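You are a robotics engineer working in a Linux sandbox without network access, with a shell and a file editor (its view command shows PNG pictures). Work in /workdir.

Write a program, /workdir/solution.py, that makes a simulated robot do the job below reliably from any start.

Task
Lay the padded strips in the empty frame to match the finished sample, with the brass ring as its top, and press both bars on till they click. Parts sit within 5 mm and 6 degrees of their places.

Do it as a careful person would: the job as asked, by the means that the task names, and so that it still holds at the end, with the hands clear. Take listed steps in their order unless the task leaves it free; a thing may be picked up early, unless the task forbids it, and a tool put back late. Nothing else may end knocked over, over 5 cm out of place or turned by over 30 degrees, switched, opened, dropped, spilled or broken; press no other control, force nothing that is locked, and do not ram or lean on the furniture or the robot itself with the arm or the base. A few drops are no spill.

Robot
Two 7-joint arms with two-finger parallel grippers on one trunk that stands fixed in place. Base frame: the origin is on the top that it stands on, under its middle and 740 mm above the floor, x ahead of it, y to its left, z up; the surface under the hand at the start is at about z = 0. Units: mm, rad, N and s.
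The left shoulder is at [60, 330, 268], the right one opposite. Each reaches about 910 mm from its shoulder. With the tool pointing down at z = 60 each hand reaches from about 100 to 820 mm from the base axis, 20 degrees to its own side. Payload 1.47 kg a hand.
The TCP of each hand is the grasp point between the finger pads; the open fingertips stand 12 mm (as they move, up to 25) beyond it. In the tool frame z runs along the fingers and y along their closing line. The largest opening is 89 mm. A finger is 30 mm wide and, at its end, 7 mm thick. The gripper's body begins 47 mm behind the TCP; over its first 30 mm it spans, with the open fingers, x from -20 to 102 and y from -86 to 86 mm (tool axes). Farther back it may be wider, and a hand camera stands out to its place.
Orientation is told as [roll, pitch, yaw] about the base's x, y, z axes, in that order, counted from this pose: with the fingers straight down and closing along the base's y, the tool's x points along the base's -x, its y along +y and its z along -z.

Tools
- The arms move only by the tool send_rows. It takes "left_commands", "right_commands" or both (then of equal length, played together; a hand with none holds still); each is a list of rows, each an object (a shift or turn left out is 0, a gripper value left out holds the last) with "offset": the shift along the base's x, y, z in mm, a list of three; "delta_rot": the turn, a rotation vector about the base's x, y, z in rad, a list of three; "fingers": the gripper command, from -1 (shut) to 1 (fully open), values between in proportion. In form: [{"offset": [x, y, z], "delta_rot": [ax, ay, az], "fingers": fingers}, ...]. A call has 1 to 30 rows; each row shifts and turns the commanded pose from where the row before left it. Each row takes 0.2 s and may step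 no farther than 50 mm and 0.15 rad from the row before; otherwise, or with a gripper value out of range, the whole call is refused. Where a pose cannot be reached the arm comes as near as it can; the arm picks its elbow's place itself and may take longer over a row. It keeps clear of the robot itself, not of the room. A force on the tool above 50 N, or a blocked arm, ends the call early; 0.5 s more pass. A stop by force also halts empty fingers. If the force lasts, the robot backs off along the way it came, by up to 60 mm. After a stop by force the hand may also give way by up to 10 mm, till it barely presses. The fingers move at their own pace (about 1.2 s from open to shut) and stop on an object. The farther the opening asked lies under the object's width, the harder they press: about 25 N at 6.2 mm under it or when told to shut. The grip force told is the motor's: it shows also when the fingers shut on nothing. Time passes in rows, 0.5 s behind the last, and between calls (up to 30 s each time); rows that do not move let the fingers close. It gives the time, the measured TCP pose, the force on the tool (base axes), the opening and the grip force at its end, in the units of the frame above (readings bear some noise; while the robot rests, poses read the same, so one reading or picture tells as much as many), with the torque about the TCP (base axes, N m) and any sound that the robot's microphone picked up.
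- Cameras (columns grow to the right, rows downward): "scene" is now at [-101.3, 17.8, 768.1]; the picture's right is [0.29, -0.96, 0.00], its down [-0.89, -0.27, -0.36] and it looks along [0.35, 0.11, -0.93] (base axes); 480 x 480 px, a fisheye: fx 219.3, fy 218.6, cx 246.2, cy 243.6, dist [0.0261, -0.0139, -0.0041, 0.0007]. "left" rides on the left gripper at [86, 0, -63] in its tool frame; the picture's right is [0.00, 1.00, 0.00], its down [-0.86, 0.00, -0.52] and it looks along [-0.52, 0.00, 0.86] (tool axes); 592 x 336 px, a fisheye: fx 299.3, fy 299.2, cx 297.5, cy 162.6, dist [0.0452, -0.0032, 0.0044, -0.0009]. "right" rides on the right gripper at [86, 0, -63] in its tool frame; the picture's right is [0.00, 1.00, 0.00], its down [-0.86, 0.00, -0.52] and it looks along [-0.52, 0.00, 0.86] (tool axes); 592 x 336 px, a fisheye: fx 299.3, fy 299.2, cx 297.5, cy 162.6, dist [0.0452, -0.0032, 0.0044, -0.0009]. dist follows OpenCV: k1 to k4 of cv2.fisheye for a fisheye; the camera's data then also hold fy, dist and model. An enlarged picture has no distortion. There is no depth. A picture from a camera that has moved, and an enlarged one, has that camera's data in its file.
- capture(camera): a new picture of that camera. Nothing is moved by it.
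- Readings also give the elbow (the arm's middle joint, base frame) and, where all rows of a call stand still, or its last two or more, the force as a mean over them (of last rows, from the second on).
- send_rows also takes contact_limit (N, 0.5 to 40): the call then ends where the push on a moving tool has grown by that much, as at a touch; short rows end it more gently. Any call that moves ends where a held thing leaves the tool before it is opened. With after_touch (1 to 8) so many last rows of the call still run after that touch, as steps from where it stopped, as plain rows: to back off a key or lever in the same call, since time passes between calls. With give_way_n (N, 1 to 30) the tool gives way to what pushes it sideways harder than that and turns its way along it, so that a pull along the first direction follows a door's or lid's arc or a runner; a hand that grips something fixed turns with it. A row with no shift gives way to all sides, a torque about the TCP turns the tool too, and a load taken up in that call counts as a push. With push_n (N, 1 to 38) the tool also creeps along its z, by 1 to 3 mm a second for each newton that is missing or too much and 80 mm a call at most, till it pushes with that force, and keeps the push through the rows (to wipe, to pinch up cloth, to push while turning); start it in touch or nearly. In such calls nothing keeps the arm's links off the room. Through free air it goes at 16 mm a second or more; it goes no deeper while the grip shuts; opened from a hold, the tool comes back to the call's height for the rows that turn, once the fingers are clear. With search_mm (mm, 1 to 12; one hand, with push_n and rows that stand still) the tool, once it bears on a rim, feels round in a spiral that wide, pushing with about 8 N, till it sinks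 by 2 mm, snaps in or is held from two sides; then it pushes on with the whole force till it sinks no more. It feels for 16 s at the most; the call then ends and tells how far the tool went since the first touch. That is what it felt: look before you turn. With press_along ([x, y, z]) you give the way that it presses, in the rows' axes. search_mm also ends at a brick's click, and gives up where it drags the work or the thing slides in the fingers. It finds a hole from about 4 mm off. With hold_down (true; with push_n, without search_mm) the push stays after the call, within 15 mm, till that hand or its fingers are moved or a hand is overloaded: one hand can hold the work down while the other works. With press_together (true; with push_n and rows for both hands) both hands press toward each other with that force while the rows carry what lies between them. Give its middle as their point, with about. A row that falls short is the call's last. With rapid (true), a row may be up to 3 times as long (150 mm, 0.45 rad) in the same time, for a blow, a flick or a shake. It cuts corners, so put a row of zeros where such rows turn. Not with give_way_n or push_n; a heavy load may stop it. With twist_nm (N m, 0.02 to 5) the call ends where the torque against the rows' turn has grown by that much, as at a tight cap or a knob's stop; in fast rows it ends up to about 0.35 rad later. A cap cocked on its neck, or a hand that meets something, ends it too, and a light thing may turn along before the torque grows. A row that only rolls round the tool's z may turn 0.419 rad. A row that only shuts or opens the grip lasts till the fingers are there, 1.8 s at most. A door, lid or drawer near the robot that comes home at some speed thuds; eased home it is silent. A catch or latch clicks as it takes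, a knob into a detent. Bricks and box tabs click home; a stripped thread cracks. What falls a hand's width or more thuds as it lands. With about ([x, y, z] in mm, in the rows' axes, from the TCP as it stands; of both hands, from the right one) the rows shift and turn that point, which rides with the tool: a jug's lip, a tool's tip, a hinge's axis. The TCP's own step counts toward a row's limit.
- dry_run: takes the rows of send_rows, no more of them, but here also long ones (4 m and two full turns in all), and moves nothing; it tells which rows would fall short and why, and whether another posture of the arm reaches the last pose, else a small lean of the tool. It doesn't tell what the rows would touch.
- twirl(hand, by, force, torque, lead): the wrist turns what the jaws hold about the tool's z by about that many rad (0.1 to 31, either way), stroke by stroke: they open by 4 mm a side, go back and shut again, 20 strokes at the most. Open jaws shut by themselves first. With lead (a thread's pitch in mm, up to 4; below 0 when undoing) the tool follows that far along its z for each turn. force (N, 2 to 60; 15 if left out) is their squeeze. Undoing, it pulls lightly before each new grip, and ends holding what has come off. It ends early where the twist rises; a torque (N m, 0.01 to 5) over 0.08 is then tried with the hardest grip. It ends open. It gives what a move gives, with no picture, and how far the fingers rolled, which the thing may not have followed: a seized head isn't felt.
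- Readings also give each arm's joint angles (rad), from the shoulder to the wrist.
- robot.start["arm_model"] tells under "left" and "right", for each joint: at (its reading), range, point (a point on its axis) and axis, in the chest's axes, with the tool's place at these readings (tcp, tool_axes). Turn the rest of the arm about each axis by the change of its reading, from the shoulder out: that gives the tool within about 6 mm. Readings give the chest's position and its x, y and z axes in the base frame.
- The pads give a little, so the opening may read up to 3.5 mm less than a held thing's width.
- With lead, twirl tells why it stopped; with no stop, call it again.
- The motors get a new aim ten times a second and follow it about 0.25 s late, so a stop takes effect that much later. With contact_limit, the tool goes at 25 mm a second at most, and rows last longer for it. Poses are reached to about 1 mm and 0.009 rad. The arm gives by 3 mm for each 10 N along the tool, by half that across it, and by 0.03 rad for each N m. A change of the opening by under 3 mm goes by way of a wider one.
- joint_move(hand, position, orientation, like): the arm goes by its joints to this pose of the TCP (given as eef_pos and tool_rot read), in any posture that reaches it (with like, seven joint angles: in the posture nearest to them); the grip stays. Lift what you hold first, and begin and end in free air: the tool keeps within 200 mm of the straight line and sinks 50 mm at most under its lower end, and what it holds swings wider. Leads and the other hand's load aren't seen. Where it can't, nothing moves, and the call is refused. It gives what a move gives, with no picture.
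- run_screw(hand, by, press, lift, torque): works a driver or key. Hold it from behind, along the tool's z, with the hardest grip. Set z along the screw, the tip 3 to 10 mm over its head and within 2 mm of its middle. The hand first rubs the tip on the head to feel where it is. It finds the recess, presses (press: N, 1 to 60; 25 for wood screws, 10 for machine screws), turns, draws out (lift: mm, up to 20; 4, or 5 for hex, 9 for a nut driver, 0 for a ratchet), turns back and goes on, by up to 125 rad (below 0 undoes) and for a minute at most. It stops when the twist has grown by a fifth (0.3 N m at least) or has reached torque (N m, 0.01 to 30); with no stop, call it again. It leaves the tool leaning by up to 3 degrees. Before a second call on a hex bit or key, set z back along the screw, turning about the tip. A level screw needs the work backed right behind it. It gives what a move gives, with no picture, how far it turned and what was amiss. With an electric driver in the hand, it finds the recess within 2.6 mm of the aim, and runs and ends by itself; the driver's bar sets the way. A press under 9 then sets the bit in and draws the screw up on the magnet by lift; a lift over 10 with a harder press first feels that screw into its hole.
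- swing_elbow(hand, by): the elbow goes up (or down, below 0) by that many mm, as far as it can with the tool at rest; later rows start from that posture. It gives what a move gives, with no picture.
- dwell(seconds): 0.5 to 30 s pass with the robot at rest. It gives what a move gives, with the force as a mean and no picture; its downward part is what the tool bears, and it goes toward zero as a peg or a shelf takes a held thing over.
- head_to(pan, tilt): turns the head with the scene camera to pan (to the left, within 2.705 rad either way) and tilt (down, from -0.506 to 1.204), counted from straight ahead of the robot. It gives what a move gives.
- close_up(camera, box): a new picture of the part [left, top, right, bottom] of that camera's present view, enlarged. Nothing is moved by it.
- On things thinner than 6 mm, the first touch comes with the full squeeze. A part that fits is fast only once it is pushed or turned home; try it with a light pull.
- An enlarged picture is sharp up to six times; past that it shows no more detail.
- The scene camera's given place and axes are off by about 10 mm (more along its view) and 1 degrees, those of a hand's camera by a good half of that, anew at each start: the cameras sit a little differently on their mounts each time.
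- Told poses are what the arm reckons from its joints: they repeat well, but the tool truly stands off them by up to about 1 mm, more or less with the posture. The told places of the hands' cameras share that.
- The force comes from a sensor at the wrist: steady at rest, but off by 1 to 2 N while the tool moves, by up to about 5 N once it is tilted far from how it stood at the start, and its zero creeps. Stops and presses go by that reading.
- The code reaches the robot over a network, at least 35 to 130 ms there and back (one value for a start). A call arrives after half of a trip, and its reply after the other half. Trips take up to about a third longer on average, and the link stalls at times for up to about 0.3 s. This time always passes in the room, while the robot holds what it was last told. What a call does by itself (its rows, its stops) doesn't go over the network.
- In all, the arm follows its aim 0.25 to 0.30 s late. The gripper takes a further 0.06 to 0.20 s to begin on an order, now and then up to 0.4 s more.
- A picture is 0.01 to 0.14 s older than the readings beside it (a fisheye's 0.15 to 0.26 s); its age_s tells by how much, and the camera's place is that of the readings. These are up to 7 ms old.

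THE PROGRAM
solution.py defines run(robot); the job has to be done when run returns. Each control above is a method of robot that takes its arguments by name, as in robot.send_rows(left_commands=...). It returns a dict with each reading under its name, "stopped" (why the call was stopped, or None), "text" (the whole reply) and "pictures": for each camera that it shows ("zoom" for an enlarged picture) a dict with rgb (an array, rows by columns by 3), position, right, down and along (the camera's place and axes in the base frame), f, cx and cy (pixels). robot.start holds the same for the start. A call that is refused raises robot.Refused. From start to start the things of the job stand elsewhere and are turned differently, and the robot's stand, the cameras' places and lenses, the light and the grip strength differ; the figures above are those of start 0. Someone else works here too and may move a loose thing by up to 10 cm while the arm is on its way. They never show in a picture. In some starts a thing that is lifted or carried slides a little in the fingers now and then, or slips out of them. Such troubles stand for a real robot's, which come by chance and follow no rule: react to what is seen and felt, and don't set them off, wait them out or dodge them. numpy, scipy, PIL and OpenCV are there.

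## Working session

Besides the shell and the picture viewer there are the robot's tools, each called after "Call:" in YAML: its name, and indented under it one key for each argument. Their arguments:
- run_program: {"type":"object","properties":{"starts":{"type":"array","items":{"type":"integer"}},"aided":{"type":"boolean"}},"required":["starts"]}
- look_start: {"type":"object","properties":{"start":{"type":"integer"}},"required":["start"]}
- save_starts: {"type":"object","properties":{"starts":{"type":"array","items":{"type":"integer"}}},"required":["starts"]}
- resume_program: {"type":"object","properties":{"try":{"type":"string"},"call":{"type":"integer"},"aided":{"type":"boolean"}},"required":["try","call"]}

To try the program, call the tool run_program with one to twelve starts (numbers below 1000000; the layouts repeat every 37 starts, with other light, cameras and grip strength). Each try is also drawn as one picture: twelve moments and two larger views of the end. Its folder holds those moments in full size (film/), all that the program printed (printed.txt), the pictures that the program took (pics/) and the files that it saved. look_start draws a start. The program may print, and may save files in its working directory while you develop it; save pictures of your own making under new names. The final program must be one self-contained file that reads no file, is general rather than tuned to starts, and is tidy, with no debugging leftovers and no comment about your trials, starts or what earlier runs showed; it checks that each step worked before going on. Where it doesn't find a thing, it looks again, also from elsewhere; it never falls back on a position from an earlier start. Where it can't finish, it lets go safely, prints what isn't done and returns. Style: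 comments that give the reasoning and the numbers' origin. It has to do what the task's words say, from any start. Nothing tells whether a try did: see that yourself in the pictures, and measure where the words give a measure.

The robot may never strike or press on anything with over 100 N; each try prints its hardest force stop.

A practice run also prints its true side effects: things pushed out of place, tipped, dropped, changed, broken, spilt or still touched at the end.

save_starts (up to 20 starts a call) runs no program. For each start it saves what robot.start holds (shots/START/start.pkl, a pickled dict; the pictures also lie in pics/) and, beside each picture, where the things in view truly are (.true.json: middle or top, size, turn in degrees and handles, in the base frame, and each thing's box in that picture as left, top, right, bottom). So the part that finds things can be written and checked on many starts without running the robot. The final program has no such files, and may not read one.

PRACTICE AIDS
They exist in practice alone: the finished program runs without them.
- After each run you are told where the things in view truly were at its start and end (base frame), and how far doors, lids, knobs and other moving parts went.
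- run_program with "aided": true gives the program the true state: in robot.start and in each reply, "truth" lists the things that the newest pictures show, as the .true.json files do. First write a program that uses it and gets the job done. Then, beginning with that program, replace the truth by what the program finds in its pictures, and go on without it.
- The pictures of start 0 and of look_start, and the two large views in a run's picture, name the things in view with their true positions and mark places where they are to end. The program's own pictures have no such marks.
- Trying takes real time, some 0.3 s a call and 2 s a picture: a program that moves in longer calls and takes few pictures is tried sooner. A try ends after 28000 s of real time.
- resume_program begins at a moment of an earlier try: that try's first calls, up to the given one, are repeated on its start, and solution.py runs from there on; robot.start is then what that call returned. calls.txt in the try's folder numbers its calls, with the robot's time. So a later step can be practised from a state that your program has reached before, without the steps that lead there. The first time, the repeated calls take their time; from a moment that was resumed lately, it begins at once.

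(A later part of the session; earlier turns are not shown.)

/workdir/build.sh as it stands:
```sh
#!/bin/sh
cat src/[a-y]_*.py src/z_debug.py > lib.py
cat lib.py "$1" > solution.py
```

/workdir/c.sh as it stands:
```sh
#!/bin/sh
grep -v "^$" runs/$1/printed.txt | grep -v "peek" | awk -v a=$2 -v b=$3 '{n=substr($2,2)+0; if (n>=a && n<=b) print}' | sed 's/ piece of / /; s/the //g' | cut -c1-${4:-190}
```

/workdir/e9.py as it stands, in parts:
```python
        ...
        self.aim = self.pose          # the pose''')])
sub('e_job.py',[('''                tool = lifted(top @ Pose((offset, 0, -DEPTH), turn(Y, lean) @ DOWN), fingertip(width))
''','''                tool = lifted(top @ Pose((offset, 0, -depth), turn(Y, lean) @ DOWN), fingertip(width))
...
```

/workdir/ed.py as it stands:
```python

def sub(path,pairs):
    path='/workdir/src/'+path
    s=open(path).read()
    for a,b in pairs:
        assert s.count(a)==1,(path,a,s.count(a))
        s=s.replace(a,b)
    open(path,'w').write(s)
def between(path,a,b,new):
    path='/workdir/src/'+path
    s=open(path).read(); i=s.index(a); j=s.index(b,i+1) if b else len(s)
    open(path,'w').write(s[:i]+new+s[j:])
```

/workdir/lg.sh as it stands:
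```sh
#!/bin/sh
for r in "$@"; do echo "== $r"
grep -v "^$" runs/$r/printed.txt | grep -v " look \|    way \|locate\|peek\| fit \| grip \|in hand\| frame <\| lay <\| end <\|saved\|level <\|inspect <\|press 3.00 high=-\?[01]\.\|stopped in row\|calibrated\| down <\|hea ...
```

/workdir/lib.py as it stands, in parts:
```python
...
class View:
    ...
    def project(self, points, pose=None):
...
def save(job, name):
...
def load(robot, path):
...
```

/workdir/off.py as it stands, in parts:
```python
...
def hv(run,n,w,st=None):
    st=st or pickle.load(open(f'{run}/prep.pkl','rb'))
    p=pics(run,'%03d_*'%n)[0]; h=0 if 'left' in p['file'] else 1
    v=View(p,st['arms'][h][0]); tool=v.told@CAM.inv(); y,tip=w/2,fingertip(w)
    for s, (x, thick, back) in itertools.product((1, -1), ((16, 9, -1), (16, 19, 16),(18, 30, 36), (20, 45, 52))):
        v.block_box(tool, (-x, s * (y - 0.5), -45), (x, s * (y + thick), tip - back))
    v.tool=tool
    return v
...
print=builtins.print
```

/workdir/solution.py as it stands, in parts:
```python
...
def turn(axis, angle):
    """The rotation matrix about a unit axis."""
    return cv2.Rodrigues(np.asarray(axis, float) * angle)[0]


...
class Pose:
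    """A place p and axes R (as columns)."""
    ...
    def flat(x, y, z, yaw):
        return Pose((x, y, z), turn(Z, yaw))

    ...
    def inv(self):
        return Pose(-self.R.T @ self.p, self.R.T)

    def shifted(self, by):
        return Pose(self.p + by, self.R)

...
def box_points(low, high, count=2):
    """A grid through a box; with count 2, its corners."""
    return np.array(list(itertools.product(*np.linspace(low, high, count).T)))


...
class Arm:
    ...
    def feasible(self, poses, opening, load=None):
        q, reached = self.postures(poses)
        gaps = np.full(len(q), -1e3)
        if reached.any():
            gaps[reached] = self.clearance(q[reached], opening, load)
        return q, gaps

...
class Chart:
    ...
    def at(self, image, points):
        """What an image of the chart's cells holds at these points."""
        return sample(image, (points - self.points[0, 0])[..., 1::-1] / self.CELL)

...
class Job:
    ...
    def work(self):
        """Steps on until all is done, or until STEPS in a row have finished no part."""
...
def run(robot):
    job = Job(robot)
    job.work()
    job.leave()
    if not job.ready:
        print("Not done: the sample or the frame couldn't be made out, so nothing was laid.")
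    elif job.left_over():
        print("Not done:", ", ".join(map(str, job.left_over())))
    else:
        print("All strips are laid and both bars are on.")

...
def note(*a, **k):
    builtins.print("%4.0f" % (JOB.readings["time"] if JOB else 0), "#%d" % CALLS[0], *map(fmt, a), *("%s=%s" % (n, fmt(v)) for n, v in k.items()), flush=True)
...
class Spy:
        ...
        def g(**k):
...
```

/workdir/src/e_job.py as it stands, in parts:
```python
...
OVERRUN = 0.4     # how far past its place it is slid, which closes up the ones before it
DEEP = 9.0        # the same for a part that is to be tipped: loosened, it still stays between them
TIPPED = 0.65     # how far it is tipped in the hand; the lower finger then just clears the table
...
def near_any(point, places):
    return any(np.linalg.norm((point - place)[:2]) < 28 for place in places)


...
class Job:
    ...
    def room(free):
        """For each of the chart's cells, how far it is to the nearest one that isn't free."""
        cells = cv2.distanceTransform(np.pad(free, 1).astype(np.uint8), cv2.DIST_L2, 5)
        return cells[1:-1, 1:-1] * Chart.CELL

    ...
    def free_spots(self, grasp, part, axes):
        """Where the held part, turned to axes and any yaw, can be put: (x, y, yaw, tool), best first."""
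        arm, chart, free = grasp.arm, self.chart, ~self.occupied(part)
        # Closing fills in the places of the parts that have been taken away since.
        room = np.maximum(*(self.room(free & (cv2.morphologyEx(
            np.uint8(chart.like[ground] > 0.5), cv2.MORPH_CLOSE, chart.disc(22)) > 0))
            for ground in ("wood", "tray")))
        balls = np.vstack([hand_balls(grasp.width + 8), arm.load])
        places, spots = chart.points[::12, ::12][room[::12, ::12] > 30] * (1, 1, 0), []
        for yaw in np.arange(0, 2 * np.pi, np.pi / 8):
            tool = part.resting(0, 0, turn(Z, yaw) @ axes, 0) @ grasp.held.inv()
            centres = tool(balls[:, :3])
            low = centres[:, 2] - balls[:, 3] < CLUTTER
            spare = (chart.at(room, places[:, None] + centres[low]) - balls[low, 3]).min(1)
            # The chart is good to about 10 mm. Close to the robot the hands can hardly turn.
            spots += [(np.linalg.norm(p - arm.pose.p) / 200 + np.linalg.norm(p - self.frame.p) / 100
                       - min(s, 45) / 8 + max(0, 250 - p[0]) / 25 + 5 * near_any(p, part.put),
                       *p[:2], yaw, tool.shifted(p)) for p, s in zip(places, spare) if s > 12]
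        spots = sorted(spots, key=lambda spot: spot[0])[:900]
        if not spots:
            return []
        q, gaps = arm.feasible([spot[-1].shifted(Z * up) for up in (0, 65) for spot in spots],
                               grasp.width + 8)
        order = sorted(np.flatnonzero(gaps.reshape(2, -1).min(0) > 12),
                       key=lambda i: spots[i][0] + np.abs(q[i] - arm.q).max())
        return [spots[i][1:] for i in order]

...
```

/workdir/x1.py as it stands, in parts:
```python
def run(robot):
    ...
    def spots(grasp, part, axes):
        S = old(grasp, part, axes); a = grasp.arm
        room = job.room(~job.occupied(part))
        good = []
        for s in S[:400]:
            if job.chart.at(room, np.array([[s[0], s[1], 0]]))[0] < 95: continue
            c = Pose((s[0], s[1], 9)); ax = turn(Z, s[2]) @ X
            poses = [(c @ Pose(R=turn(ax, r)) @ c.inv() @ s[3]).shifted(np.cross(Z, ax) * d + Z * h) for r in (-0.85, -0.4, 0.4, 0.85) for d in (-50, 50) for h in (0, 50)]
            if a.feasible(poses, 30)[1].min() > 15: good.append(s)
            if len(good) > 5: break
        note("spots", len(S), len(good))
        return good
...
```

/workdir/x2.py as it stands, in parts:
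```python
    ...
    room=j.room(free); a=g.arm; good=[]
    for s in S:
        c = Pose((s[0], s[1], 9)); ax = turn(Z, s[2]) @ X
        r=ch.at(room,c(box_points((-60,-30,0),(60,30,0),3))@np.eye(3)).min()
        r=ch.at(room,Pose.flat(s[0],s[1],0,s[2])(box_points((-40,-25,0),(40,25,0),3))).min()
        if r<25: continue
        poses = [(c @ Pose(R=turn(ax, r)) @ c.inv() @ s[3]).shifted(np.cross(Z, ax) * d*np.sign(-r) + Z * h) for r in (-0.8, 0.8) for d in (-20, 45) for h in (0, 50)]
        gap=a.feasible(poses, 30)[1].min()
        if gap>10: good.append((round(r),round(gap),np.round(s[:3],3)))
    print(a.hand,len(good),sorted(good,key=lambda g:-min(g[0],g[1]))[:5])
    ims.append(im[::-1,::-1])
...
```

View /workdir/v/a.png

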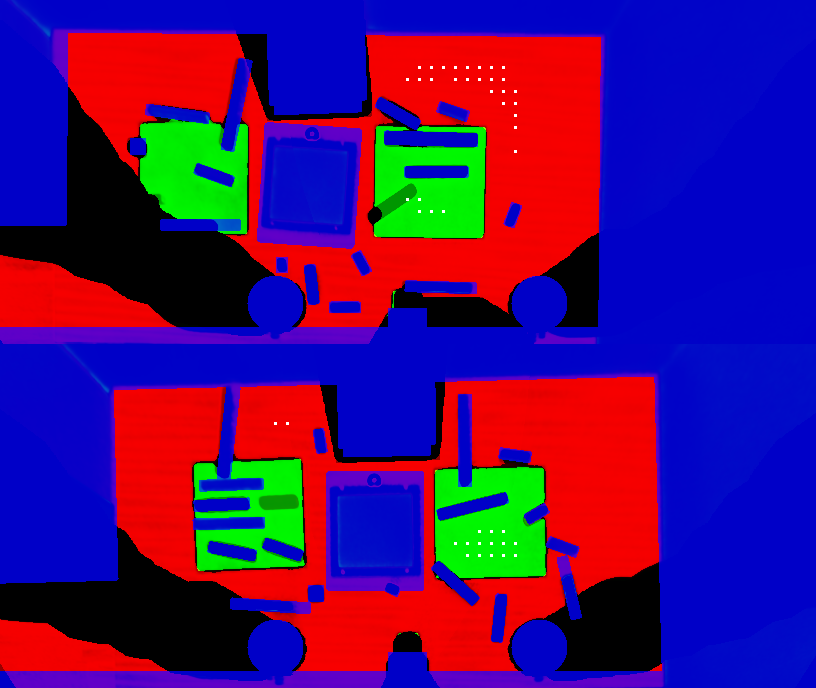

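```bash
cd /workdir && python3 - <<'E'
s=open('x1.py').read()
i=s.index("        for s in S[:400]:"); j=s.index('        note("spots"')
s=s[:i]+'''        for s in S:
            c = Pose((s[0], s[1], 9)); ax = turn(Z, s[2]) @ X
            r = job.chart.at(room, Pose.flat(s[0], s[1], 0, s[2])(box_points((-40, -25, 0), (40, 25, 0), 3))).min()
            if r < 25: continue
            poses = [(c @ Pose(R=turn(ax, r)) @ c.inv() @ s[3]).shifted(np.cross(Z, ax) * d * np.sign(-r) + Z * h) for r in (-0.8, 0.8) for d in (-20, 45) for h in (0, 50)]
            gap = a.feasible(poses, 30)[1].min()
            if gap > 10: good.append((min(r, gap) + 100 * (s[0] > 500), s))
        good = [max(good, key=lambda g: g[0])[1]]
'''+s[j:]
s=s.replace("    job.work()","")
open('x1.py','w').write(s)
E
./build.sh x1.py && python3 -m py_compile solution.py
```

```text
(no output)
```

Call:
run_program:
  starts: [60,53]
  aided: true

```text
start 60: the program crashed; ended at 438 s after 337 calls; force stops 0; side effects: none; picture: runs/033_start60/film.png
truly, at the start (base frame, mm): patchwork frame middle [369.0, 244.0, 11.0], turned -94.0 degrees; long padded strip middle [245.0, 569.0, 17.0], turned -90.0 degrees; short padded strip middle [152.0, 309.0, 9.0], turned -174.0 degrees; short padded strip middle [192.0, 651.0, 9.0], turned 81.0 degrees; short padded strip middle [105.0, 234.0, 9.0], turned 7.0 degrees; long padded strip middle [306.0, 685.0, 17.0], turned -90.0 degrees; short padded strip middle [160.0, 109.0, 9.0], turned 30.0 degrees; short padded strip middle [140.0, 488.0, 9.0], turned 124.0 degrees; long padded strip middle [370.0, 477.0, 17.0], turned -108.0 degrees; short padded strip middle [522.0, 568.0, 14.0], turned -99.0 degrees; padded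 square middle [437.0, 673.0, 17.0], turned 88.0 degrees; short padded strip middle [104.0, -83.0, 9.0], turned 89.0 degrees; long padded strip middle [285.0, -269.0, 9.0], turned 160.0 degrees; long padded strip middle [387.0, -75.0, 17.0], turned 92.0 degrees; short padded strip middle [539.0, -115.0, 10.0], turned 70.0 degrees; long padded strip middle [306.0, 34.0, 17.0], turned -55.0 degrees
truly, at the end (base frame, mm): patchwork frame middle [369.0, 244.0, 11.0], turned -94.0 degrees; long padded strip middle [245.0, 569.0, 17.0], turned -90.0 degrees; short padded strip middle [152.0, 309.0, 9.0], turned -174.0 degrees; short padded strip middle [105.0, 234.0, 9.0], turned 7.0 degrees; long padded strip middle [306.0, 685.0, 17.0], turned -90.0 degrees; short padded strip middle [160.0, 109.0, 9.0], turned 30.0 degrees; short padded strip middle [140.0, 488.0, 9.0], turned 124.0 degrees; long padded strip middle [370.0, 477.0, 17.0], turned -108.0 degrees; short padded strip middle [522.0, 568.0, 14.0], turned -99.0 degrees; padded square middle [437.0, 673.0, 17.0], turned 88.0 degrees; short padded strip middle [104.0, -83.0, 9.0], turned 89.0 degrees; long padded strip middle [285.0, -269.0, 9.0], turned 160.0 degrees; long padded strip middle [387.0, -75.0, 17.0], turned 92.0 degrees; short padded strip middle [539.0, -115.0, 10.0], turned 70.0 degrees; long padded strip middle [273.0, 17.0, 17.0], turned 46.0 degrees; long padded strip middle [530.0, 22.0, 14.0], turned 58.0 degrees
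TIP 90->0 ok 0.65 9 4.50 2 4 w=18.00 dz=-1.41 f=[0.3 -0.1 -0.3] moved=[7 -7 -1] tilt=0 g=8.00
 276 #211 TIP 0->90 ok 0.75 8 4.50 2 4 w=19.70 dz=-1.09 f=[0.4 0 0.1] moved=[-9 7 1] tilt=90 g=8.00
 292 #223 TIP 90->180 FAIL 0.75 8 4.50 2 4 w=18.00 dz=-0.88 f=[0.6 -0.1 0] moved=[6 -6 0] tilt=90 g=8.00
 307 #235 TIP 90->180 ok 0.65 9 4.50 2 4 w=18.00 dz=-0.95 f=[0.6 1.7 -0.1] moved=[-9 7 -1] tilt=180 g=8.00
 322 #246 TIP 180->90 FAIL 0.75 8 4.50 2 4 w=19.70 dz=-1.12 f=[0.5 -0.3 -0.4] moved=[-6 6 0] tilt=180 g=8.00
 337 #258 TIP 180->90 ok 0.65 9 4.50 2 4 w=19.70 dz=-1.20 f=[0.4 0 -0.3] moved=[8 -8 1] tilt=90 g=8.00
 351 #269 TIP 90->0 ok 0.75 8 4.50 2 4 w=18.00 dz=-1.60 f=[0.7 -0.2 -0.2] moved=[6 -6 -1] tilt=0 g=8.00
 366 #281 TIP 0->90 FAIL 0.65 7.50 4.50 2 4 w=19.70 dz=-0.34 f=[0.6 0.1 0.2] moved=[4 -4 0] tilt=0 g=8.00
 380 #292 TIP 0->90 ok 0.65 9 4.50 2 4 w=19.70 dz=-1.15 f=[0.6 0.5 0.2] moved=[-9 8 1] tilt=90 g=8.00
 394 #303 TIP 90->180 ok 0.65 7.50 4.50 2 4 w=18.00 dz=-0.60 f=[0.9 0.5 0.3] moved=[-6 8 -1] tilt=180 g=8.00
 410 #316 TIP 180->90 FAIL 0.65 7.50 4.50 2 4 w=19.70 dz=-0.73 f=[0.9 0.1 0.1] moved=[-4 4 0] tilt=180 g=8.00
 425 #329 TIP 180->90 ok 0.65 9 4.50 2 4 w=19.70 dz=-1.53 f=[0.7 0.6 -0.1] moved=[7 -6 1] tilt=90 g=8.00
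 436 #337     send_rows ['the right forearm leant on something, up to 56 N', 'hardest press of base, trunk or arm so far: 55 N', 'stopped in row 7 (right hand): the arm was blocked (forearm on something outside); the commanded pose is now the measured one']
Traceback (most recent call last):
  File "solution.py", line 2508, in run
    for way in (1, 1, -1, -1): until(way, v)
                               ~~~~~^^^^^^^^
  File "solution.py", line 2505, in until
    if tip(way, *vv): return True
       ~~~^^^^^^^^^^
  File "solution.py", line 2492, in tip
    if step: arm.move(arm.aim.shifted(np.cross(ax, Z) * way * SWEEP + rise * Z), step=step)
             ~~~~~~~~^^^^^^^^^^^^^^^^^^^^^^^^^^^^^^^^^^^^^^^^^^^^^^^^^^^^^^^^^^^^^^^^^^^^^^
  File "solution.py", line 442, in move
    raise Trouble(f"the {self.hand} arm fell short: {reply['stopped']}")
<run_path>.Trouble: the right arm fell short: stopped in row 7 (right hand): the arm was blocked (forearm on something outside); the commanded pose is now the measured one

start 53: the program ran to its end; ended at 622 s after 456 calls; force stops 0; side effects: none; picture: runs/033_start53/film.png
truly, at the start (base frame, mm): patchwork frame middle [366.0, 80.0, 11.0], turned -90.0 degrees; long padded strip middle [169.0, 385.0, 9.0], turned 86.0 degrees; short padded strip middle [202.0, 38.0, 9.0], turned -113.0 degrees; short padded strip middle [302.0, 436.0, 17.0], turned -103.0 degrees; short padded strip middle [303.0, 309.0, 17.0], turned -110.0 degrees; long padded strip middle [371.0, 440.0, 17.0], turned -89.0 degrees; short padded strip middle [581.0, 215.0, 9.0], turned -174.0 degrees; short padded strip middle [419.0, 461.0, 17.0], turned -89.0 degrees; long padded strip middle [423.0, 317.0,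 17.0], turned -89.0 degrees; short padded strip middle [468.0, 432.0, 17.0], turned -89.0 degrees; padded square middle [194.0, 231.0, 9.0], turned -172.0 degrees; short padded strip middle [402.0, -163.0, 17.0], turned 103.0 degrees; long padded strip middle [378.0, -321.0, 17.0], turned 119.0 degrees; long padded strip middle [154.0, -414.0, 9.0], turned 12.0 degrees; short padded strip middle [300.0, -388.0, 13.0], turned 73.0 degrees; long padded strip middle [212.0, -121.0, 16.0], turned -131.0 degrees
truly, at the end (base frame, mm): patchwork frame middle [366.0, 80.0, 11.0], turned -90.0 degrees; long padded strip middle [169.0, 385.0, 9.0], turned 86.0 degrees; short padded strip middle [202.0, 38.0, 9.0], turned -113.0 degrees; short padded strip middle [303.0, 309.0, 17.0], turned -110.0 degrees; long padded strip middle [371.0, 440.0, 17.0], turned -89.0 degrees; short padded strip middle [581.0, 215.0, 9.0], turned -174.0 degrees; short padded strip middle [419.0, 461.0, 17.0], turned -89.0 degrees; long padded strip middle [318.0, -152.0, 17.0], turned -89.0 degrees; short padded strip middle [468.0, 432.0, 17.0], turned -89.0 degrees; short padded strip middle [403.0, -163.0, 17.0], turned 103.0 degrees; long padded strip middle [378.0, -321.0, 17.0], turned 119.0 degrees; long padded strip middle [154.0, -414.0, 9.0], turned 12.0 degrees; short padded strip middle [300.0, -388.0, 13.0], turned 73.0 degrees; long padded strip middle [211.0, -121.0, 16.0], turned -131.0 degrees; long padded strip middle [125.0, -228.0, 9.0], turned -7.0 degrees; long padded strip middle [529.0, -272.0, 10.0], turned -98.0 degrees
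```

```bash
cd /workdir; for r in 033_start60 033_start53; do echo $r; grep TIP runs/$r/printed.txt | cut -c11-130; done; ./c.sh 033_start60 329 340; sed -n 330,338p runs/033_start60/calls.txt | cut -c1-200
```

```text
033_start60
IP 0->90 ok 0.65 9 4.50 2 4 w=19.70 dz=-0.56 f=[0.4 0.1 -0.1] moved=[-9 8 1] tilt=90 g=8.00
TIP 90->180 ok 0.65 9 4.50 2 4 w=18.00 dz=-0.66 f=[0.3 1.4 0] moved=[-7 7 -1] tilt=180 g=8.00
TIP 180->90 FAIL 0.65 9 4.50 2 4 w=19.70 dz=-0.84 f=[0.3 -0.2 -0.3] moved=[-4 5 0] tilt=180 g=8.00
TIP 180->90 ok 0.65 9 4.50 2 4 w=19.70 dz=-1.18 f=[0.5 0 -0.3] moved=[7 -8 1] tilt=90 g=8.00
TIP 90->0 ok 0.65 9 4.50 2 4 w=18.00 dz=-1.26 f=[0.1 -0.4 -0.3] moved=[7 -6 -1] tilt=0 g=8.00
TIP 0->90 ok 0.55 9 4.50 2 4 w=19.70 dz=-0.59 f=[0.5 0.1 -0.3] moved=[-10 9 1] tilt=90 g=8.00
TIP 90->180 ok 0.55 9 4.50 2 4 w=18.00 dz=-0.96 f=[0.4 2.5 0] moved=[-8 8 -1] tilt=180 g=8.00
TIP 180->90 ok 0.55 9 4.50 2 4 w=19.70 dz=-0.82 f=[0.1 0.7 0.9] moved=[9 -8 1] tilt=90 g=8.00
TIP 90->0 FAIL 0.55 9 4.50 2 4 w=18.00 dz=-1.58 f=[0.5 0.2 -0.3] moved=[-5 5 0] tilt=90 g=8.00
TIP 90->0 ok 0.65 9 4.50 2 4 w=18.00 dz=-1.41 f=[0.3 -0.1 -0.3] moved=[7 -7 -1] tilt=0 g=8.00
TIP 0->90 ok 0.75 8 4.50 2 4 w=19.70 dz=-1.09 f=[0.4 0 0.1] moved=[-9 7 1] tilt=90 g=8.00
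TIP 90->180 FAIL 0.75 8 4.50 2 4 w=18.00 dz=-0.88 f=[0.6 -0.1 0] moved=[6 -6 0] tilt=90 g=8.00
TIP 90->180 ok 0.65 9 4.50 2 4 w=18.00 dz=-0.95 f=[0.6 1.7 -0.1] moved=[-9 7 -1] tilt=180 g=8.00
TIP 180->90 FAIL 0.75 8 4.50 2 4 w=19.70 dz=-1.12 f=[0.5 -0.3 -0.4] moved=[-6 6 0] tilt=180 g=8.00
TIP 180->90 ok 0.65 9 4.50 2 4 w=19.70 dz=-1.20 f=[0.4 0 -0.3] moved=[8 -8 1] tilt=90 g=8.00
TIP 90->0 ok 0.75 8 4.50 2 4 w=18.00 dz=-1.60 f=[0.7 -0.2 -0.2] moved=[6 -6 -1] tilt=0 g=8.00
TIP 0->90 FAIL 0.65 7.50 4.50 2 4 w=19.70 dz=-0.34 f=[0.6 0.1 0.2] moved=[4 -4 0] tilt=0 g=8.00
TIP 0->90 ok 0.65 9 4.50 2 4 w=19.70 dz=-1.15 f=[0.6 0.5 0.2] moved=[-9 8 1] tilt=90 g=8.00
TIP 90->180 ok 0.65 7.50 4.50 2 4 w=18.00 dz=-0.60 f=[0.9 0.5 0.3] moved=[-6 8 -1] tilt=180 g=8.00
TIP 180->90 FAIL 0.65 7.50 4.50 2 4 w=19.70 dz=-0.73 f=[0.9 0.1 0.1] moved=[-4 4 0] tilt=180 g=8.00
TIP 180->90 ok 0.65 9 4.50 2 4 w=19.70 dz=-1.53 f=[0.7 0.6 -0.1] moved=[7 -6 1] tilt=90 g=8.00
033_start53
IP 0->90 ok 0.65 9 4.50 2 4 w=19.60 dz=-1.16 f=[0.7 -0.1 -0.6] moved=[11 0 1] tilt=90 g=8.00
TIP 90->180 ok 0.65 9 4.50 2 4 w=17.90 dz=0.74 f=[0.3 0.3 0.1] moved=[9 -1 -1] tilt=180 g=8.00
TIP 180->90 ok 0.65 9 4.50 2 4 w=19.60 dz=-1.01 f=[0.3 0.1 0.3] moved=[-11 0 1] tilt=90 g=8.00
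TIP 90->0 ok 0.65 9 4.50 2 4 w=17.90 dz=-1.46 f=[0.6 0.5 0.1] moved=[-11 1 -1] tilt=0 g=8.00
TIP 0->90 ok 0.55 9 4.50 2 4 w=19.60 dz=-1.12 f=[0.2 0 -0.4] moved=[13 -1 1] tilt=90 g=8.00
TIP 90->180 ok 0.55 9 4.50 2 4 w=17.90 dz=-0.59 f=[0.3 -0.3 -0.5] moved=[11 0 -1] tilt=180 g=8.00
TIP 180->90 ok 0.55 9 4.50 2 4 w=19.60 dz=-0.58 f=[0.9 0.3 0] moved=[-12 0 1] tilt=90 g=8.00
TIP 90->0 ok 0.55 9 4.50 2 4 w=17.90 dz=-1.38 f=[0.1 0.1 -0.2] moved=[-12 0 -1] tilt=0 g=8.00
TIP 0->90 ok 0.75 8 4.50 2 4 w=19.60 dz=-1.45 f=[0.4 -0.2 -0.4] moved=[9 0 1] tilt=90 g=8.00
TIP 90->180 ok 0.75 8 4.50 2 4 w=17.90 dz=-1.13 f=[0.7 1.6 -0.6] moved=[10 0 -1] tilt=180 g=8.00
TIP 180->90 ok 0.75 8 4.50 2 4 w=19.60 dz=-1.21 f=[0.6 -0.2 -0.2] moved=[-10 1 1] tilt=90 g=8.00
TIP 90->0 ok 0.75 8 4.50 2 4 w=17.90 dz=-1.29 f=[0.8 0.3 -0.1] moved=[-9 0 -1] tilt=0 g=8.00
TIP 0->90 ok 0.65 7.50 4.50 2 4 w=19.60 dz=-1.12 f=[0.1 -0.3 -0.3] moved=[11 0 1] tilt=90 g=8.00
TIP 90->180 ok 0.65 7.50 4.50 2 4 w=17.90 dz=-1.18 f=[0.3 -0.1 -0.3] moved=[10 -1 -1] tilt=180 g=8.00
TIP 180->90 ok 0.65 7.50 4.50 2 4 w=19.60 dz=-0.94 f=[0.9 0.5 0.6] moved=[-11 0 1] tilt=90 g=8.00
TIP 90->0 ok 0.65 7.50 4.50 2 4 w=17.90 dz=-1.18 f=[0.7 0 0.2] moved=[-11 0 -1] tilt=0 g=8.00
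TIP 0->90 ok 0.65 10.50 4.50 2 4 w=19.60 dz=-1.23 f=[0.2 1.6 -0.1] moved=[11 0 1] tilt=90 g=8.00
TIP 90->180 ok 0.65 10.50 4.50 2 4 w=17.90 dz=-1.38 f=[0.7 0.1 -0.1] moved=[11 0 -1] tilt=180 g=8.00
TIP 180->90 ok 0.65 10.50 4.50 2 4 w=19.60 dz=-0.85 f=[1.3 0.5 0.4] moved=[-11 0 1] tilt=90 g=8.00
TIP 90->0 ok 0.65 10.50 4.50 2 4 w=17.90 dz=-1.36 f=[1.3 0.1 0.1] moved=[-11 1 -1] tilt=0 g=8.00
TIP 0->90 ok 0.65 9 6.50 2 4 w=19.60 dz=-0.79 f=[0.3 0.1 -0.3] moved=[12 0 1] tilt=90 g=8.00
TIP 90->180 ok 0.65 9 6.50 2 4 w=17.90 dz=-0.97 f=[1.2 0 0.1] moved=[11 0 -1] tilt=180 g=8.00
TIP 180->90 ok 0.65 9 6.50 2 4 w=19.60 dz=-0.85 f=[1 0.4 0] moved=[-11 0 1] tilt=90 g=8.00
TIP 90->0 ok 0.65 9 6.50 2 4 w=17.90 dz=-1.48 f=[0.9 0.7 -0.1] moved=[-10 -1 -1] tilt=0 g=8.00
TIP 0->90 ok 0.65 9 4.50 0.50 4 w=19.60 dz=-1.22 f=[0.5 -0.3 -0.6] moved=[11 0 1] tilt=90 g=8.00
TIP 90->180 ok 0.65 9 4.50 0.50 4 w=17.90 dz=-1.13 f=[0.5 -0.2 -0.4] moved=[10 0 -1] tilt=180 g=8.00
TIP 180->90 ok 0.65 9 4.50 0.50 4 w=19.60 dz=-1.02 f=[0.8 0.1 0.1] moved=[-12 1 1] tilt=90 g=8.00
TIP 90->0 ok 0.65 9 4.50 0.50 4 w=17.90 dz=-1.11 f=[0.7 0.1 0.3] moved=[-11 -1 -1] tilt=0 g=8.00
TIP 0->90 ok 0.65 9 4.50 2 12 w=19.60 dz=-0.86 f=[0.4 -0.3 -0.8] moved=[11 0 1] tilt=90 g=8.00
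TIP 90->180 ok 0.65 9 4.50 2 12 w=17.90 dz=-0.94 f=[0.5 0 -0.6] moved=[11 1 -1] tilt=180 g=8.00
TIP 180->90 ok 0.65 9 4.50 2 12 w=19.60 dz=-1.04 f=[0.8 0.3 -0.2] moved=[-12 -2 1] tilt=90 g=8.00
TIP 90->0 ok 0.65 9 4.50 2 12 w=17.90 dz=-1.13 f=[0.9 0.1 0.1] moved=[-10 1 -1] tilt=0 g=8.00
 425 #329 TIP 180->90 ok 0.65 9 4.50 2 4 w=19.70 dz=-1.53 f=[0.7 0.6 -0.1] moved=[7 -6 1] tilt=90 g=8.00
 436 #337     send_rows ['right forearm leant on something, up to 56 N', 'hardest press of base, trunk or arm so far: 55 N', 'stopped in row 7 (right hand): arm was blocked (forearm on somet
330 427.4 s send_rows
331 428.2 s send_rows
332 429.6 s send_rows
333 431.0 s send_rows
334 433.4 s send_rows
335 435.2 s send_rows
336 436.2 s send_rows
337 438.3 s send_rows
```

View /workdir/runs/033_start60/film.png

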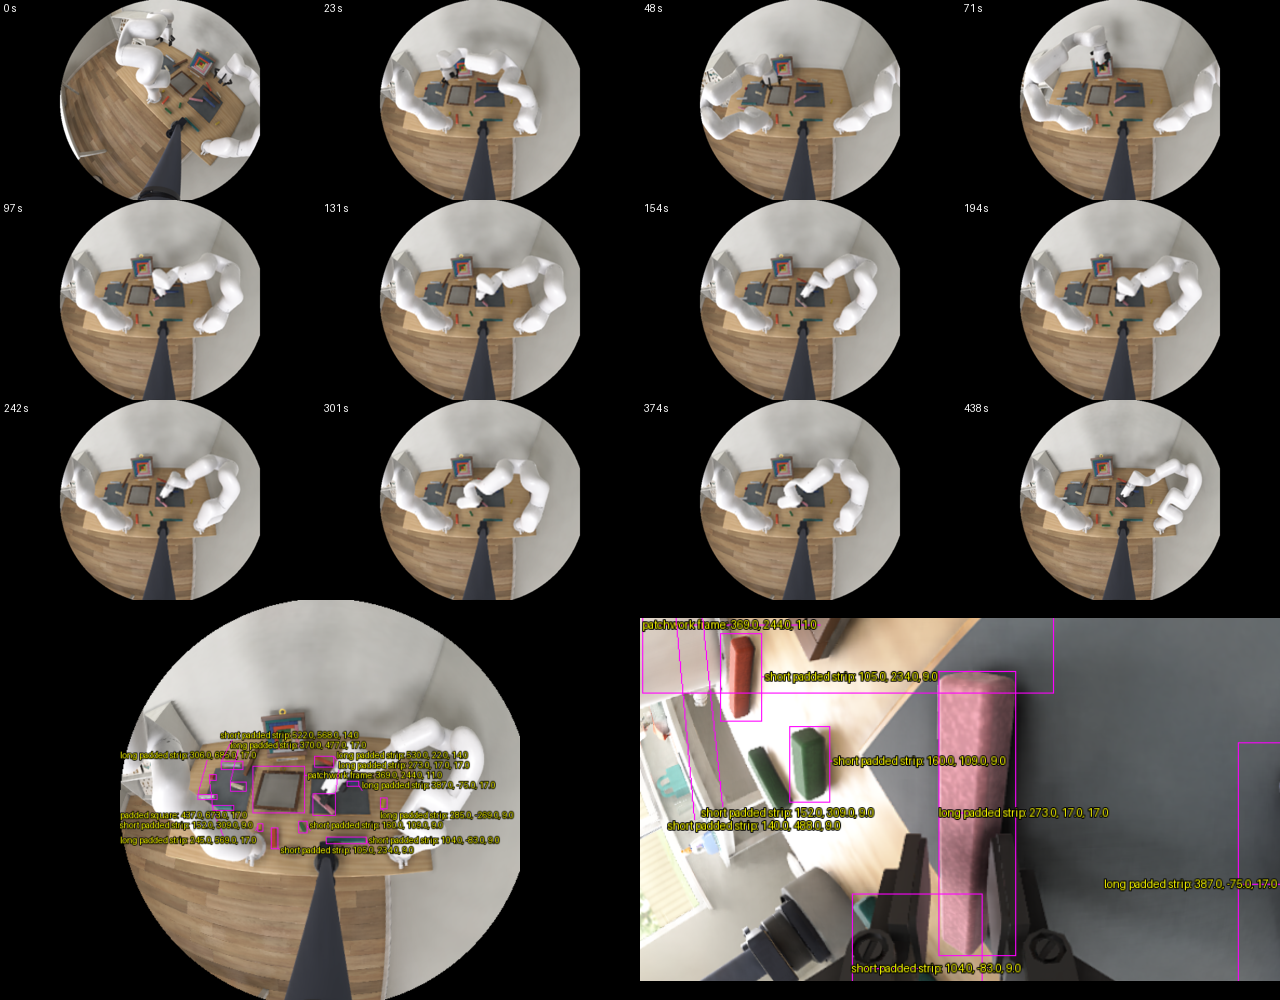

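```bash
cd /workdir && python3 - <<'E'
from ed import *
sub('e_job.py', [("DEEP = 9.0 ", "DEEP = 10.0"),
("        places, spots = chart.points[::12, ::12][room[::12, ::12] > 30] * (1, 1, 0), []\n",
 "        # Close to the robot the hands can hardly turn, and the floor there passes for the table.\n"
 "        places = chart.points[::12, ::12][room[::12, ::12] > 30] * (1, 1, 0)\n"
 "        places, spots = places[places[:, 0] > 240], []\n"),
("            # The chart is good to about 10 mm. Close to the robot the hands can hardly turn.\n", "            # The chart is good to about 10 mm.\n"),
("                       - min(s, 45) / 8 + max(0, 250 - p[0]) / 25 + 5 * near_any(p, part.put),\n",
 "                       - min(s, 45) / 8 + 5 * near_any(p, part.put),\n"),
])
E
for r in runs/028* runs/030* runs/02[567]*; do echo $r $(grep "on pegs" $r/printed.txt | sed 's/.*on pegs //; s/ force.*//; s/high=//' | tr '\n' ' '); done; W=170 N=60 ./lg.sh 030_start45 | grep -v "set down\|shove"
```

```text
runs/028_start38 [0 0 0] 2.22 [0 0 0] 3.45
runs/028_start40
runs/028_start41 [0 0 0] 2.82 [0 0 0] 7.57 [0 1.1 0] 6.37 [-0 -1.1 -0] 7.57 [0 0 0] 7.36 [0 1.1 0] 3.16
runs/028_start45
runs/028_start47
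runs/028_start48
runs/028_start50 [0 0 0] 6.28 [0 1.1 0] 7.78 [-0 -1.1 -0] 3.38 [0 0 0] 7.77 [0 0 0] 3.12
runs/028_start51 [0 0 0] 2.19 [0 0 0] 4.70
runs/028_start53
runs/028_start54
runs/028_start57 [0 0 0] 7.58 [0 1.1 0] 8.08 [-0 -1.1 -0] 6.48 [1.4 0 0] 7.88 [-1.4 -0 -0] 2.28 [0 0 0] 2.17
runs/028_start60
runs/030_start45 [0 0 0] 7.78 [0 1.1 0] 7.98 [-0 -1.1 -0] 8.18 [1.4 0 0] 8.08 [-1.4 -0 -0] 2.38 [0 0 0] 4.13
runs/030_start48 [0 0 0] 7.37 [0 1.1 0] 7.37 [-0 -1.1 -0] 6.97 [1.4 0 0] 2.87 [0 0 0] 3.20
runs/030_start53 [0 0 0] 3.95 [0 0 0] 2.67
runs/030_start60
runs/025_start26
runs/026_start18
runs/027_start27 [0 0 0] 2.81 [0 0 0] 2.88
== 030_start45
 174 #130 TROUBLE pink 132 mm slipped out of fingers
 282 #204 lower <355.1 71.7 61.3|0.002 0.007 0.009> met=17.10
 282 #204 TROUBLE pink 112 mm met something 17.1 mm too high
 366 #262 TROUBLE fingers shut to 17.9 mm on cream 72 mm
 587 #416     joint_move ['stopped (right hand): held thing left tool; commanded pose is now measured one']
 590 #416 TROUBLE right arm was stopped: stopped (right hand): held thing left tool; commanded pose is now measured one
solution.py:1653: UserWarning: Gimbal lock detected. Setting third angle to zero since it is not possible to uniquely determine all angles.
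 598 #423 TROUBLE yellow 32 mm isn't where it seemed to be
 672 #471     send_rows ["left hand out of reach, approached as far as arm can: row 1 (row 1: arm would meet robot's body; short by 9.0 mm and 0.0 rad)"]
 673 #471 TROUBLE left arm fell short: None
 674 #473     send_rows ["left hand out of reach, approached as far as arm can: row 1 (row 1: arm would meet robot's body; short by 13.0 mm and 0.0 rad)"]
1082 #756 lower <359.4 221.1 56.3|0.006 0.059 -3.131> met=0.08
1126 #786 lower <442.5 89.5 61.1|0.002 0.008 1.580> met=7.31
1126 #786 TROUBLE teal 192 mm met something 7.3 mm too high
1135 #793 lower <443.2 94.5 62.7|0.000 0.000 1.581> met=9.07
1135 #793 TROUBLE teal 192 mm met something 9.1 mm too high
1232 #857 on pegs [0 0 0] high=7.78
1238 #862 on pegs [0 1.1 0] high=7.98
1243 #867 on pegs [-0 -1.1 -0] high=8.18
1248 #871 on pegs [1.4 0 0] high=8.08
1253 #876 on pegs [-1.4 -0 -0] high=2.38
1310 #913 END real=1656.89
```

```bash
cd /workdir && ./c.sh 030_start45 745 835 170 | grep -v "way\|look\|locate"; ./c.sh 030_start45 185 220 170 | grep -v "way\|look\|locate"
```

```text
1070 #745 grip left <205.2 -99.7 43.9|-0.284 -0.047 1.422> want=[205.8 -99.6 43.8] width=19.50 direct=True skew=False
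1074 #749 in hand <-18.2 -0.0 29.4|0.000 0.000 0.000> <-18.1 0.5 29.7|0.001 -0.000 0.001> sure=0.87
1074 #749 frame <351.4 134.3 0.0|0.000 0.000 -1.562>
1074 #749 lay <358.7 221.0 44.7|0.001 0.000 -3.132> rise=5.99 tight=True aside=3.50
1081 #755 level <361.9 220.5 55.4|0.002 0.000 -3.135> want=[362.2 220.6 55.2] force=[-0.2 0.5 -0.1]
1082 #756 lower <359.4 221.1 56.3|0.006 0.059 -3.131> met=0.08 force=[-1 -1.1 0.1]
1086 #760 end <354.8 220.9 57.1|0.002 0.094 -3.129> want=[355.1 220.9 57.3] force=[4 0.1 2.9] turn=[0.001 0.001 -0.003]
1093 #764 press 3.00 high=-0.10 force=[-0.7 0.3 0.8]
1094 #765 saved 15 real=1383.73
1110 #775 fit teal 192 mm <260.9 397.7 17.0|0.001 0.004 1.593> q=0.94 L=191.07 o=0.79 e=[1 1] truth=[260.0, 398.0, 17.0],-89.0,0
1118 #780 grip right <262.3 348.7 46.9|0.000 0.000 1.594> want=[262 348.7 46.3] width=19.50 direct=True skew=False
1123 #784 in hand <-49.1 0.0 29.9|0.000 0.000 0.000> <-50.8 -0.1 30.4|0.000 -0.008 -0.003> sure=0.93
1123 #784 frame <352.0 135.3 0.0|0.000 0.000 -1.557>
1123 #784 lay <438.4 85.9 45.8|0.000 0.008 1.581> rise=4.95 tight=True aside=3.50
1126 #786 lower <442.5 89.5 61.1|0.002 0.008 1.580> met=7.31 force=[-0.4 0 -0.5]
1126 #786 TROUBLE teal 192 mm met something 7.3 mm too high
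1132 #791 in hand <-50.8 -0.1 30.4|0.000 -0.008 -0.003> <-51.1 -0.2 30.3|0.001 -0.006 -0.002> sure=0.92
1132 #791 frame <352.0 135.4 0.0|0.000 0.000 -1.557>
1132 #791 lay <438.4 85.7 45.6|0.001 0.006 1.583> rise=5.10 tight=True aside=8.75
1135 #793 lower <443.2 94.5 62.7|0.000 0.000 1.581> met=9.07 force=[-0.4 0.1 -0.2]
1135 #793 TROUBLE teal 192 mm met something 9.1 mm too high
1148 #798 down <583.9 -305.7 39.8|-0.002 -0.012 0.791> want=[583.7 -305.8 39.6] force=[-1 -0.2 1.7]
1162 #810 fit teal 192 mm <618.7 -270.2 9.0|0.000 0.000 0.790> q=0.91 L=192.43 o=0.86 e=[1 1] truth=[618.0, -270.0, 9.0],-135.0,0
1168 #813 grip right <599.3 -290.4 38.2|0.003 0.002 0.789> want=[599 -290.1 38.1] width=19.50 direct=True skew=False
1176 #818 in hand <-28.1 0.0 29.1|0.000 0.000 0.000> <-28.5 -0.3 29.8|0.000 -0.008 -0.007> sure=0.90
1176 #818 frame <351.9 135.4 0.0|0.000 0.000 -1.559>
1176 #818 lay <437.8 108.1 45.0|0.000 0.008 1.576> rise=5.72 tight=True aside=15.75
1184 #824 level <437.1 123.9 55.5|0.002 0.000 1.574> want=[437.2 123.9 55.5] force=[-0.3 0.2 -0.4]
1189 #827 end <437.5 105.2 52.8|0.003 -0.079 1.574> want=[437.8 104.9 52.6] force=[-1.5 2.3 0] turn=[-0.003 -0.002 0.002]
1196 #831 press 3.00 high=0.10 force=[-0.6 0.1 0.5]
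1197 #832 saved 16 real=1520.47
 265 #192 fit pink 112 mm <288.0 489.5 17.0|-0.000 -0.000 1.623> q=0.88 L=112.56 o=0.87 e=[1 1] truth=[288.0, 490.0, 17.0],-87.0,0
 271 #195 grip left <288.4 489.1 46.7|0.000 -0.002 1.621> want=[288 489.5 46.1] width=19.50 direct=True skew=False
 276 #199 in hand <-0.3 0.0 29.7|0.000 0.000 -0.000> <-8.6 0.7 30.7|0.000 0.032 -0.002> sure=0.58
 279 #202 in hand <-0.3 0.0 29.7|0.000 0.000 -0.000> <-1.8 0.5 29.2|0.000 -0.009 0.001> sure=0.96
 279 #202 frame <351.5 134.8 0.0|0.000 0.000 -1.562>
 279 #202 lay <350.6 68.3 44.2|0.000 0.009 0.010> rise=6.57 tight=False aside=3.50
 282 #204 lower <355.1 71.7 61.3|0.002 0.007 0.009> met=17.10 force=[-0.2 0 -0.3]
 282 #204 TROUBLE pink 112 mm met something 17.1 mm too high
 288 #209 in hand <-1.8 0.5 29.2|0.000 -0.009 0.001> <-9.1 -0.3 29.1|0.000 -0.023 0.007> sure=0.59
 291 #212 in hand <-1.8 0.5 29.2|0.000 -0.009 0.001> <-1.2 0.1 30.5|-0.001 -0.005 0.005> sure=0.82
 291 #212 frame <351.7 134.8 0.0|0.000 0.000 -1.562>
 291 #212 lay <351.2 68.7 45.5|-0.001 0.005 0.014> rise=5.26 tight=False aside=8.75
 298 #216 end <351.1 68.4 50.5|0.002 0.007 0.017> want=[350.8 68.3 50.7] force=[0.8 1.1 0.4] turn=[-0.003 -0.002 -0.003]
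 304 #220 press 3.00 high=0.10 force=[-0.3 0.1 0.4]
```

```bash
cd /workdir && cat off.py | head -40; cat sh.py; python3 - <<'E'
import pickle,glob
for f in sorted(glob.glob('/workdir/runs/030_start45/d7[89]*hand.pkl')):
    d=pickle.load(open(f,'rb')); print(f,d['views'][0][0])
E
```

```text
from lib import *
from dev import *
import lib
CAM=Pose((86,0,-63),np.array([[0,1,0],[-0.857,0,-0.515],[-0.515,0,0.857]]).T)
def hv(run,n,w,st=None):
    st=st or pickle.load(open(f'{run}/prep.pkl','rb'))
    p=pics(run,'%03d_*'%n)[0]; h=0 if 'left' in p['file'] else 1
    v=View(p,st['arms'][h][0]); tool=v.told@CAM.inv(); y,tip=w/2,fingertip(w)
    for s, (x, thick, back) in itertools.product((1, -1), ((16, 9, -1), (16, 19, 16),(18, 30, 36), (20, 45, 52))):
        v.block_box(tool, (-x, s * (y - 0.5), -45), (x, s * (y + thick), tip - back))
    v.tool=tool
    return v
def draw(v,part,pose,like=False,size=400):
    P,A,I,O=silhouette(part,pose.inv()(v.pose.p)); L=own_colours(v,part,pose)
    m=Edges(v,L,pose,P,A,I,max(2,1.5*v.pixels_per_mm(pose.p)))
    im=v.rgb.astype(np.uint8) if not like else np.dstack([L*255]*3).astype(np.uint8)
    uv=v.project(pose(O)); lo=np.maximum(uv.min(0)-20,0).astype(int); hi=np.minimum(uv.max(0)+20,im.shape[1::-1]).astype(int)
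    if (hi-lo).min()<5: return np.zeros((10,10,3),np.uint8)
    k=size/(hi-lo).max(); im=cv2.resize(im[lo[1]:hi[1],lo[0]:hi[0]],None,fx=k,fy=k,interpolation=cv2.INTER_CUBIC)
    f=lambda u:tuple(((u-lo+0.5)*k).astype(int).tolist())
    for u in v.project(pose(P)): cv2.circle(im,f(u),1,(255,0,0),-1)
    for u in m.found: cv2.circle(im,f(u),1,(0,255,0),-1)
    return im
print=builtins.print
import sys,glob,os
from PIL import Image, ImageDraw
run=sys.argv[1]
files=sorted(glob.glob(f'runs/{run}/pics/*.png'))
sel=[f for n in sys.argv[2:] for f in files if int(os.path.basename(f).split('_')[0])==int(n)]
ims=[Image.open(f).convert('RGB') for f in sel]
W=max(m.size[0] for m in ims);H=max(m.size[1] for m in ims)
c=2 if len(ims)>1 else 1
s=Image.new('RGB',(c*W,((len(ims)+c-1)//c)*H))
for i,m in enumerate(ims):
    ImageDraw.Draw(m).text((3,3),os.path.basename(sel[i]),fill='red'); s.paste(m,((i%c)*W,(i//c)*H))
s.save('v/a.png')
/workdir/runs/030_start45/d784_hand.pkl 131
/workdir/runs/030_start45/d791_hand.pkl 132
```

```bash
cd /workdir && cat > x3.py <<'E'
from off import *
v=hv('runs/030_start45',131,19.5)
F=Pose.flat(352.0,135.3,0,-1.557)
k=2; im=cv2.resize(v.rgb.astype(np.uint8),None,fx=k,fy=k,interpolation=cv2.INTER_CUBIC)
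tiles=[]
for sx,sy in itertools.product((1,-1),repeat=2):
    c=np.array([sx*82,sy*104.5,0]); uv=v.project(F(c+Z*18)[None])[0]
    if not(15<uv[0]<577 and 15<uv[1]<320): continue
    lo=(uv-20).astype(int).clip(0); t=cv2.resize(v.rgb[lo[1]:lo[1]+40,lo[0]:lo[0]+40].astype(np.uint8),None,fx=10,fy=10,interpolation=cv2.INTER_CUBIC)
    for r,col in((3,(0,255,0)),(4,(255,0,0))):
        for z in(14,22):
            for a in np.arange(0,6.28,0.3):
                u=(v.project(F(c+(r*np.cos(a),r*np.sin(a),z))[None])[0]-lo+0.5)*10; cv2.circle(t,tuple(u.astype(int).tolist()),1,col,-1)
    tiles.append(cv2.resize(t,(400,400)))
from PIL import Image
W=np.zeros((1072,1184,3),np.uint8); W[:672]=im
for i,t in enumerate(tiles[:2]): W[672:,400*i:400*i+400]=t
Image.fromarray(W).save('v/a.png')
E
python3 x3.py
```

```text
(no output)
```

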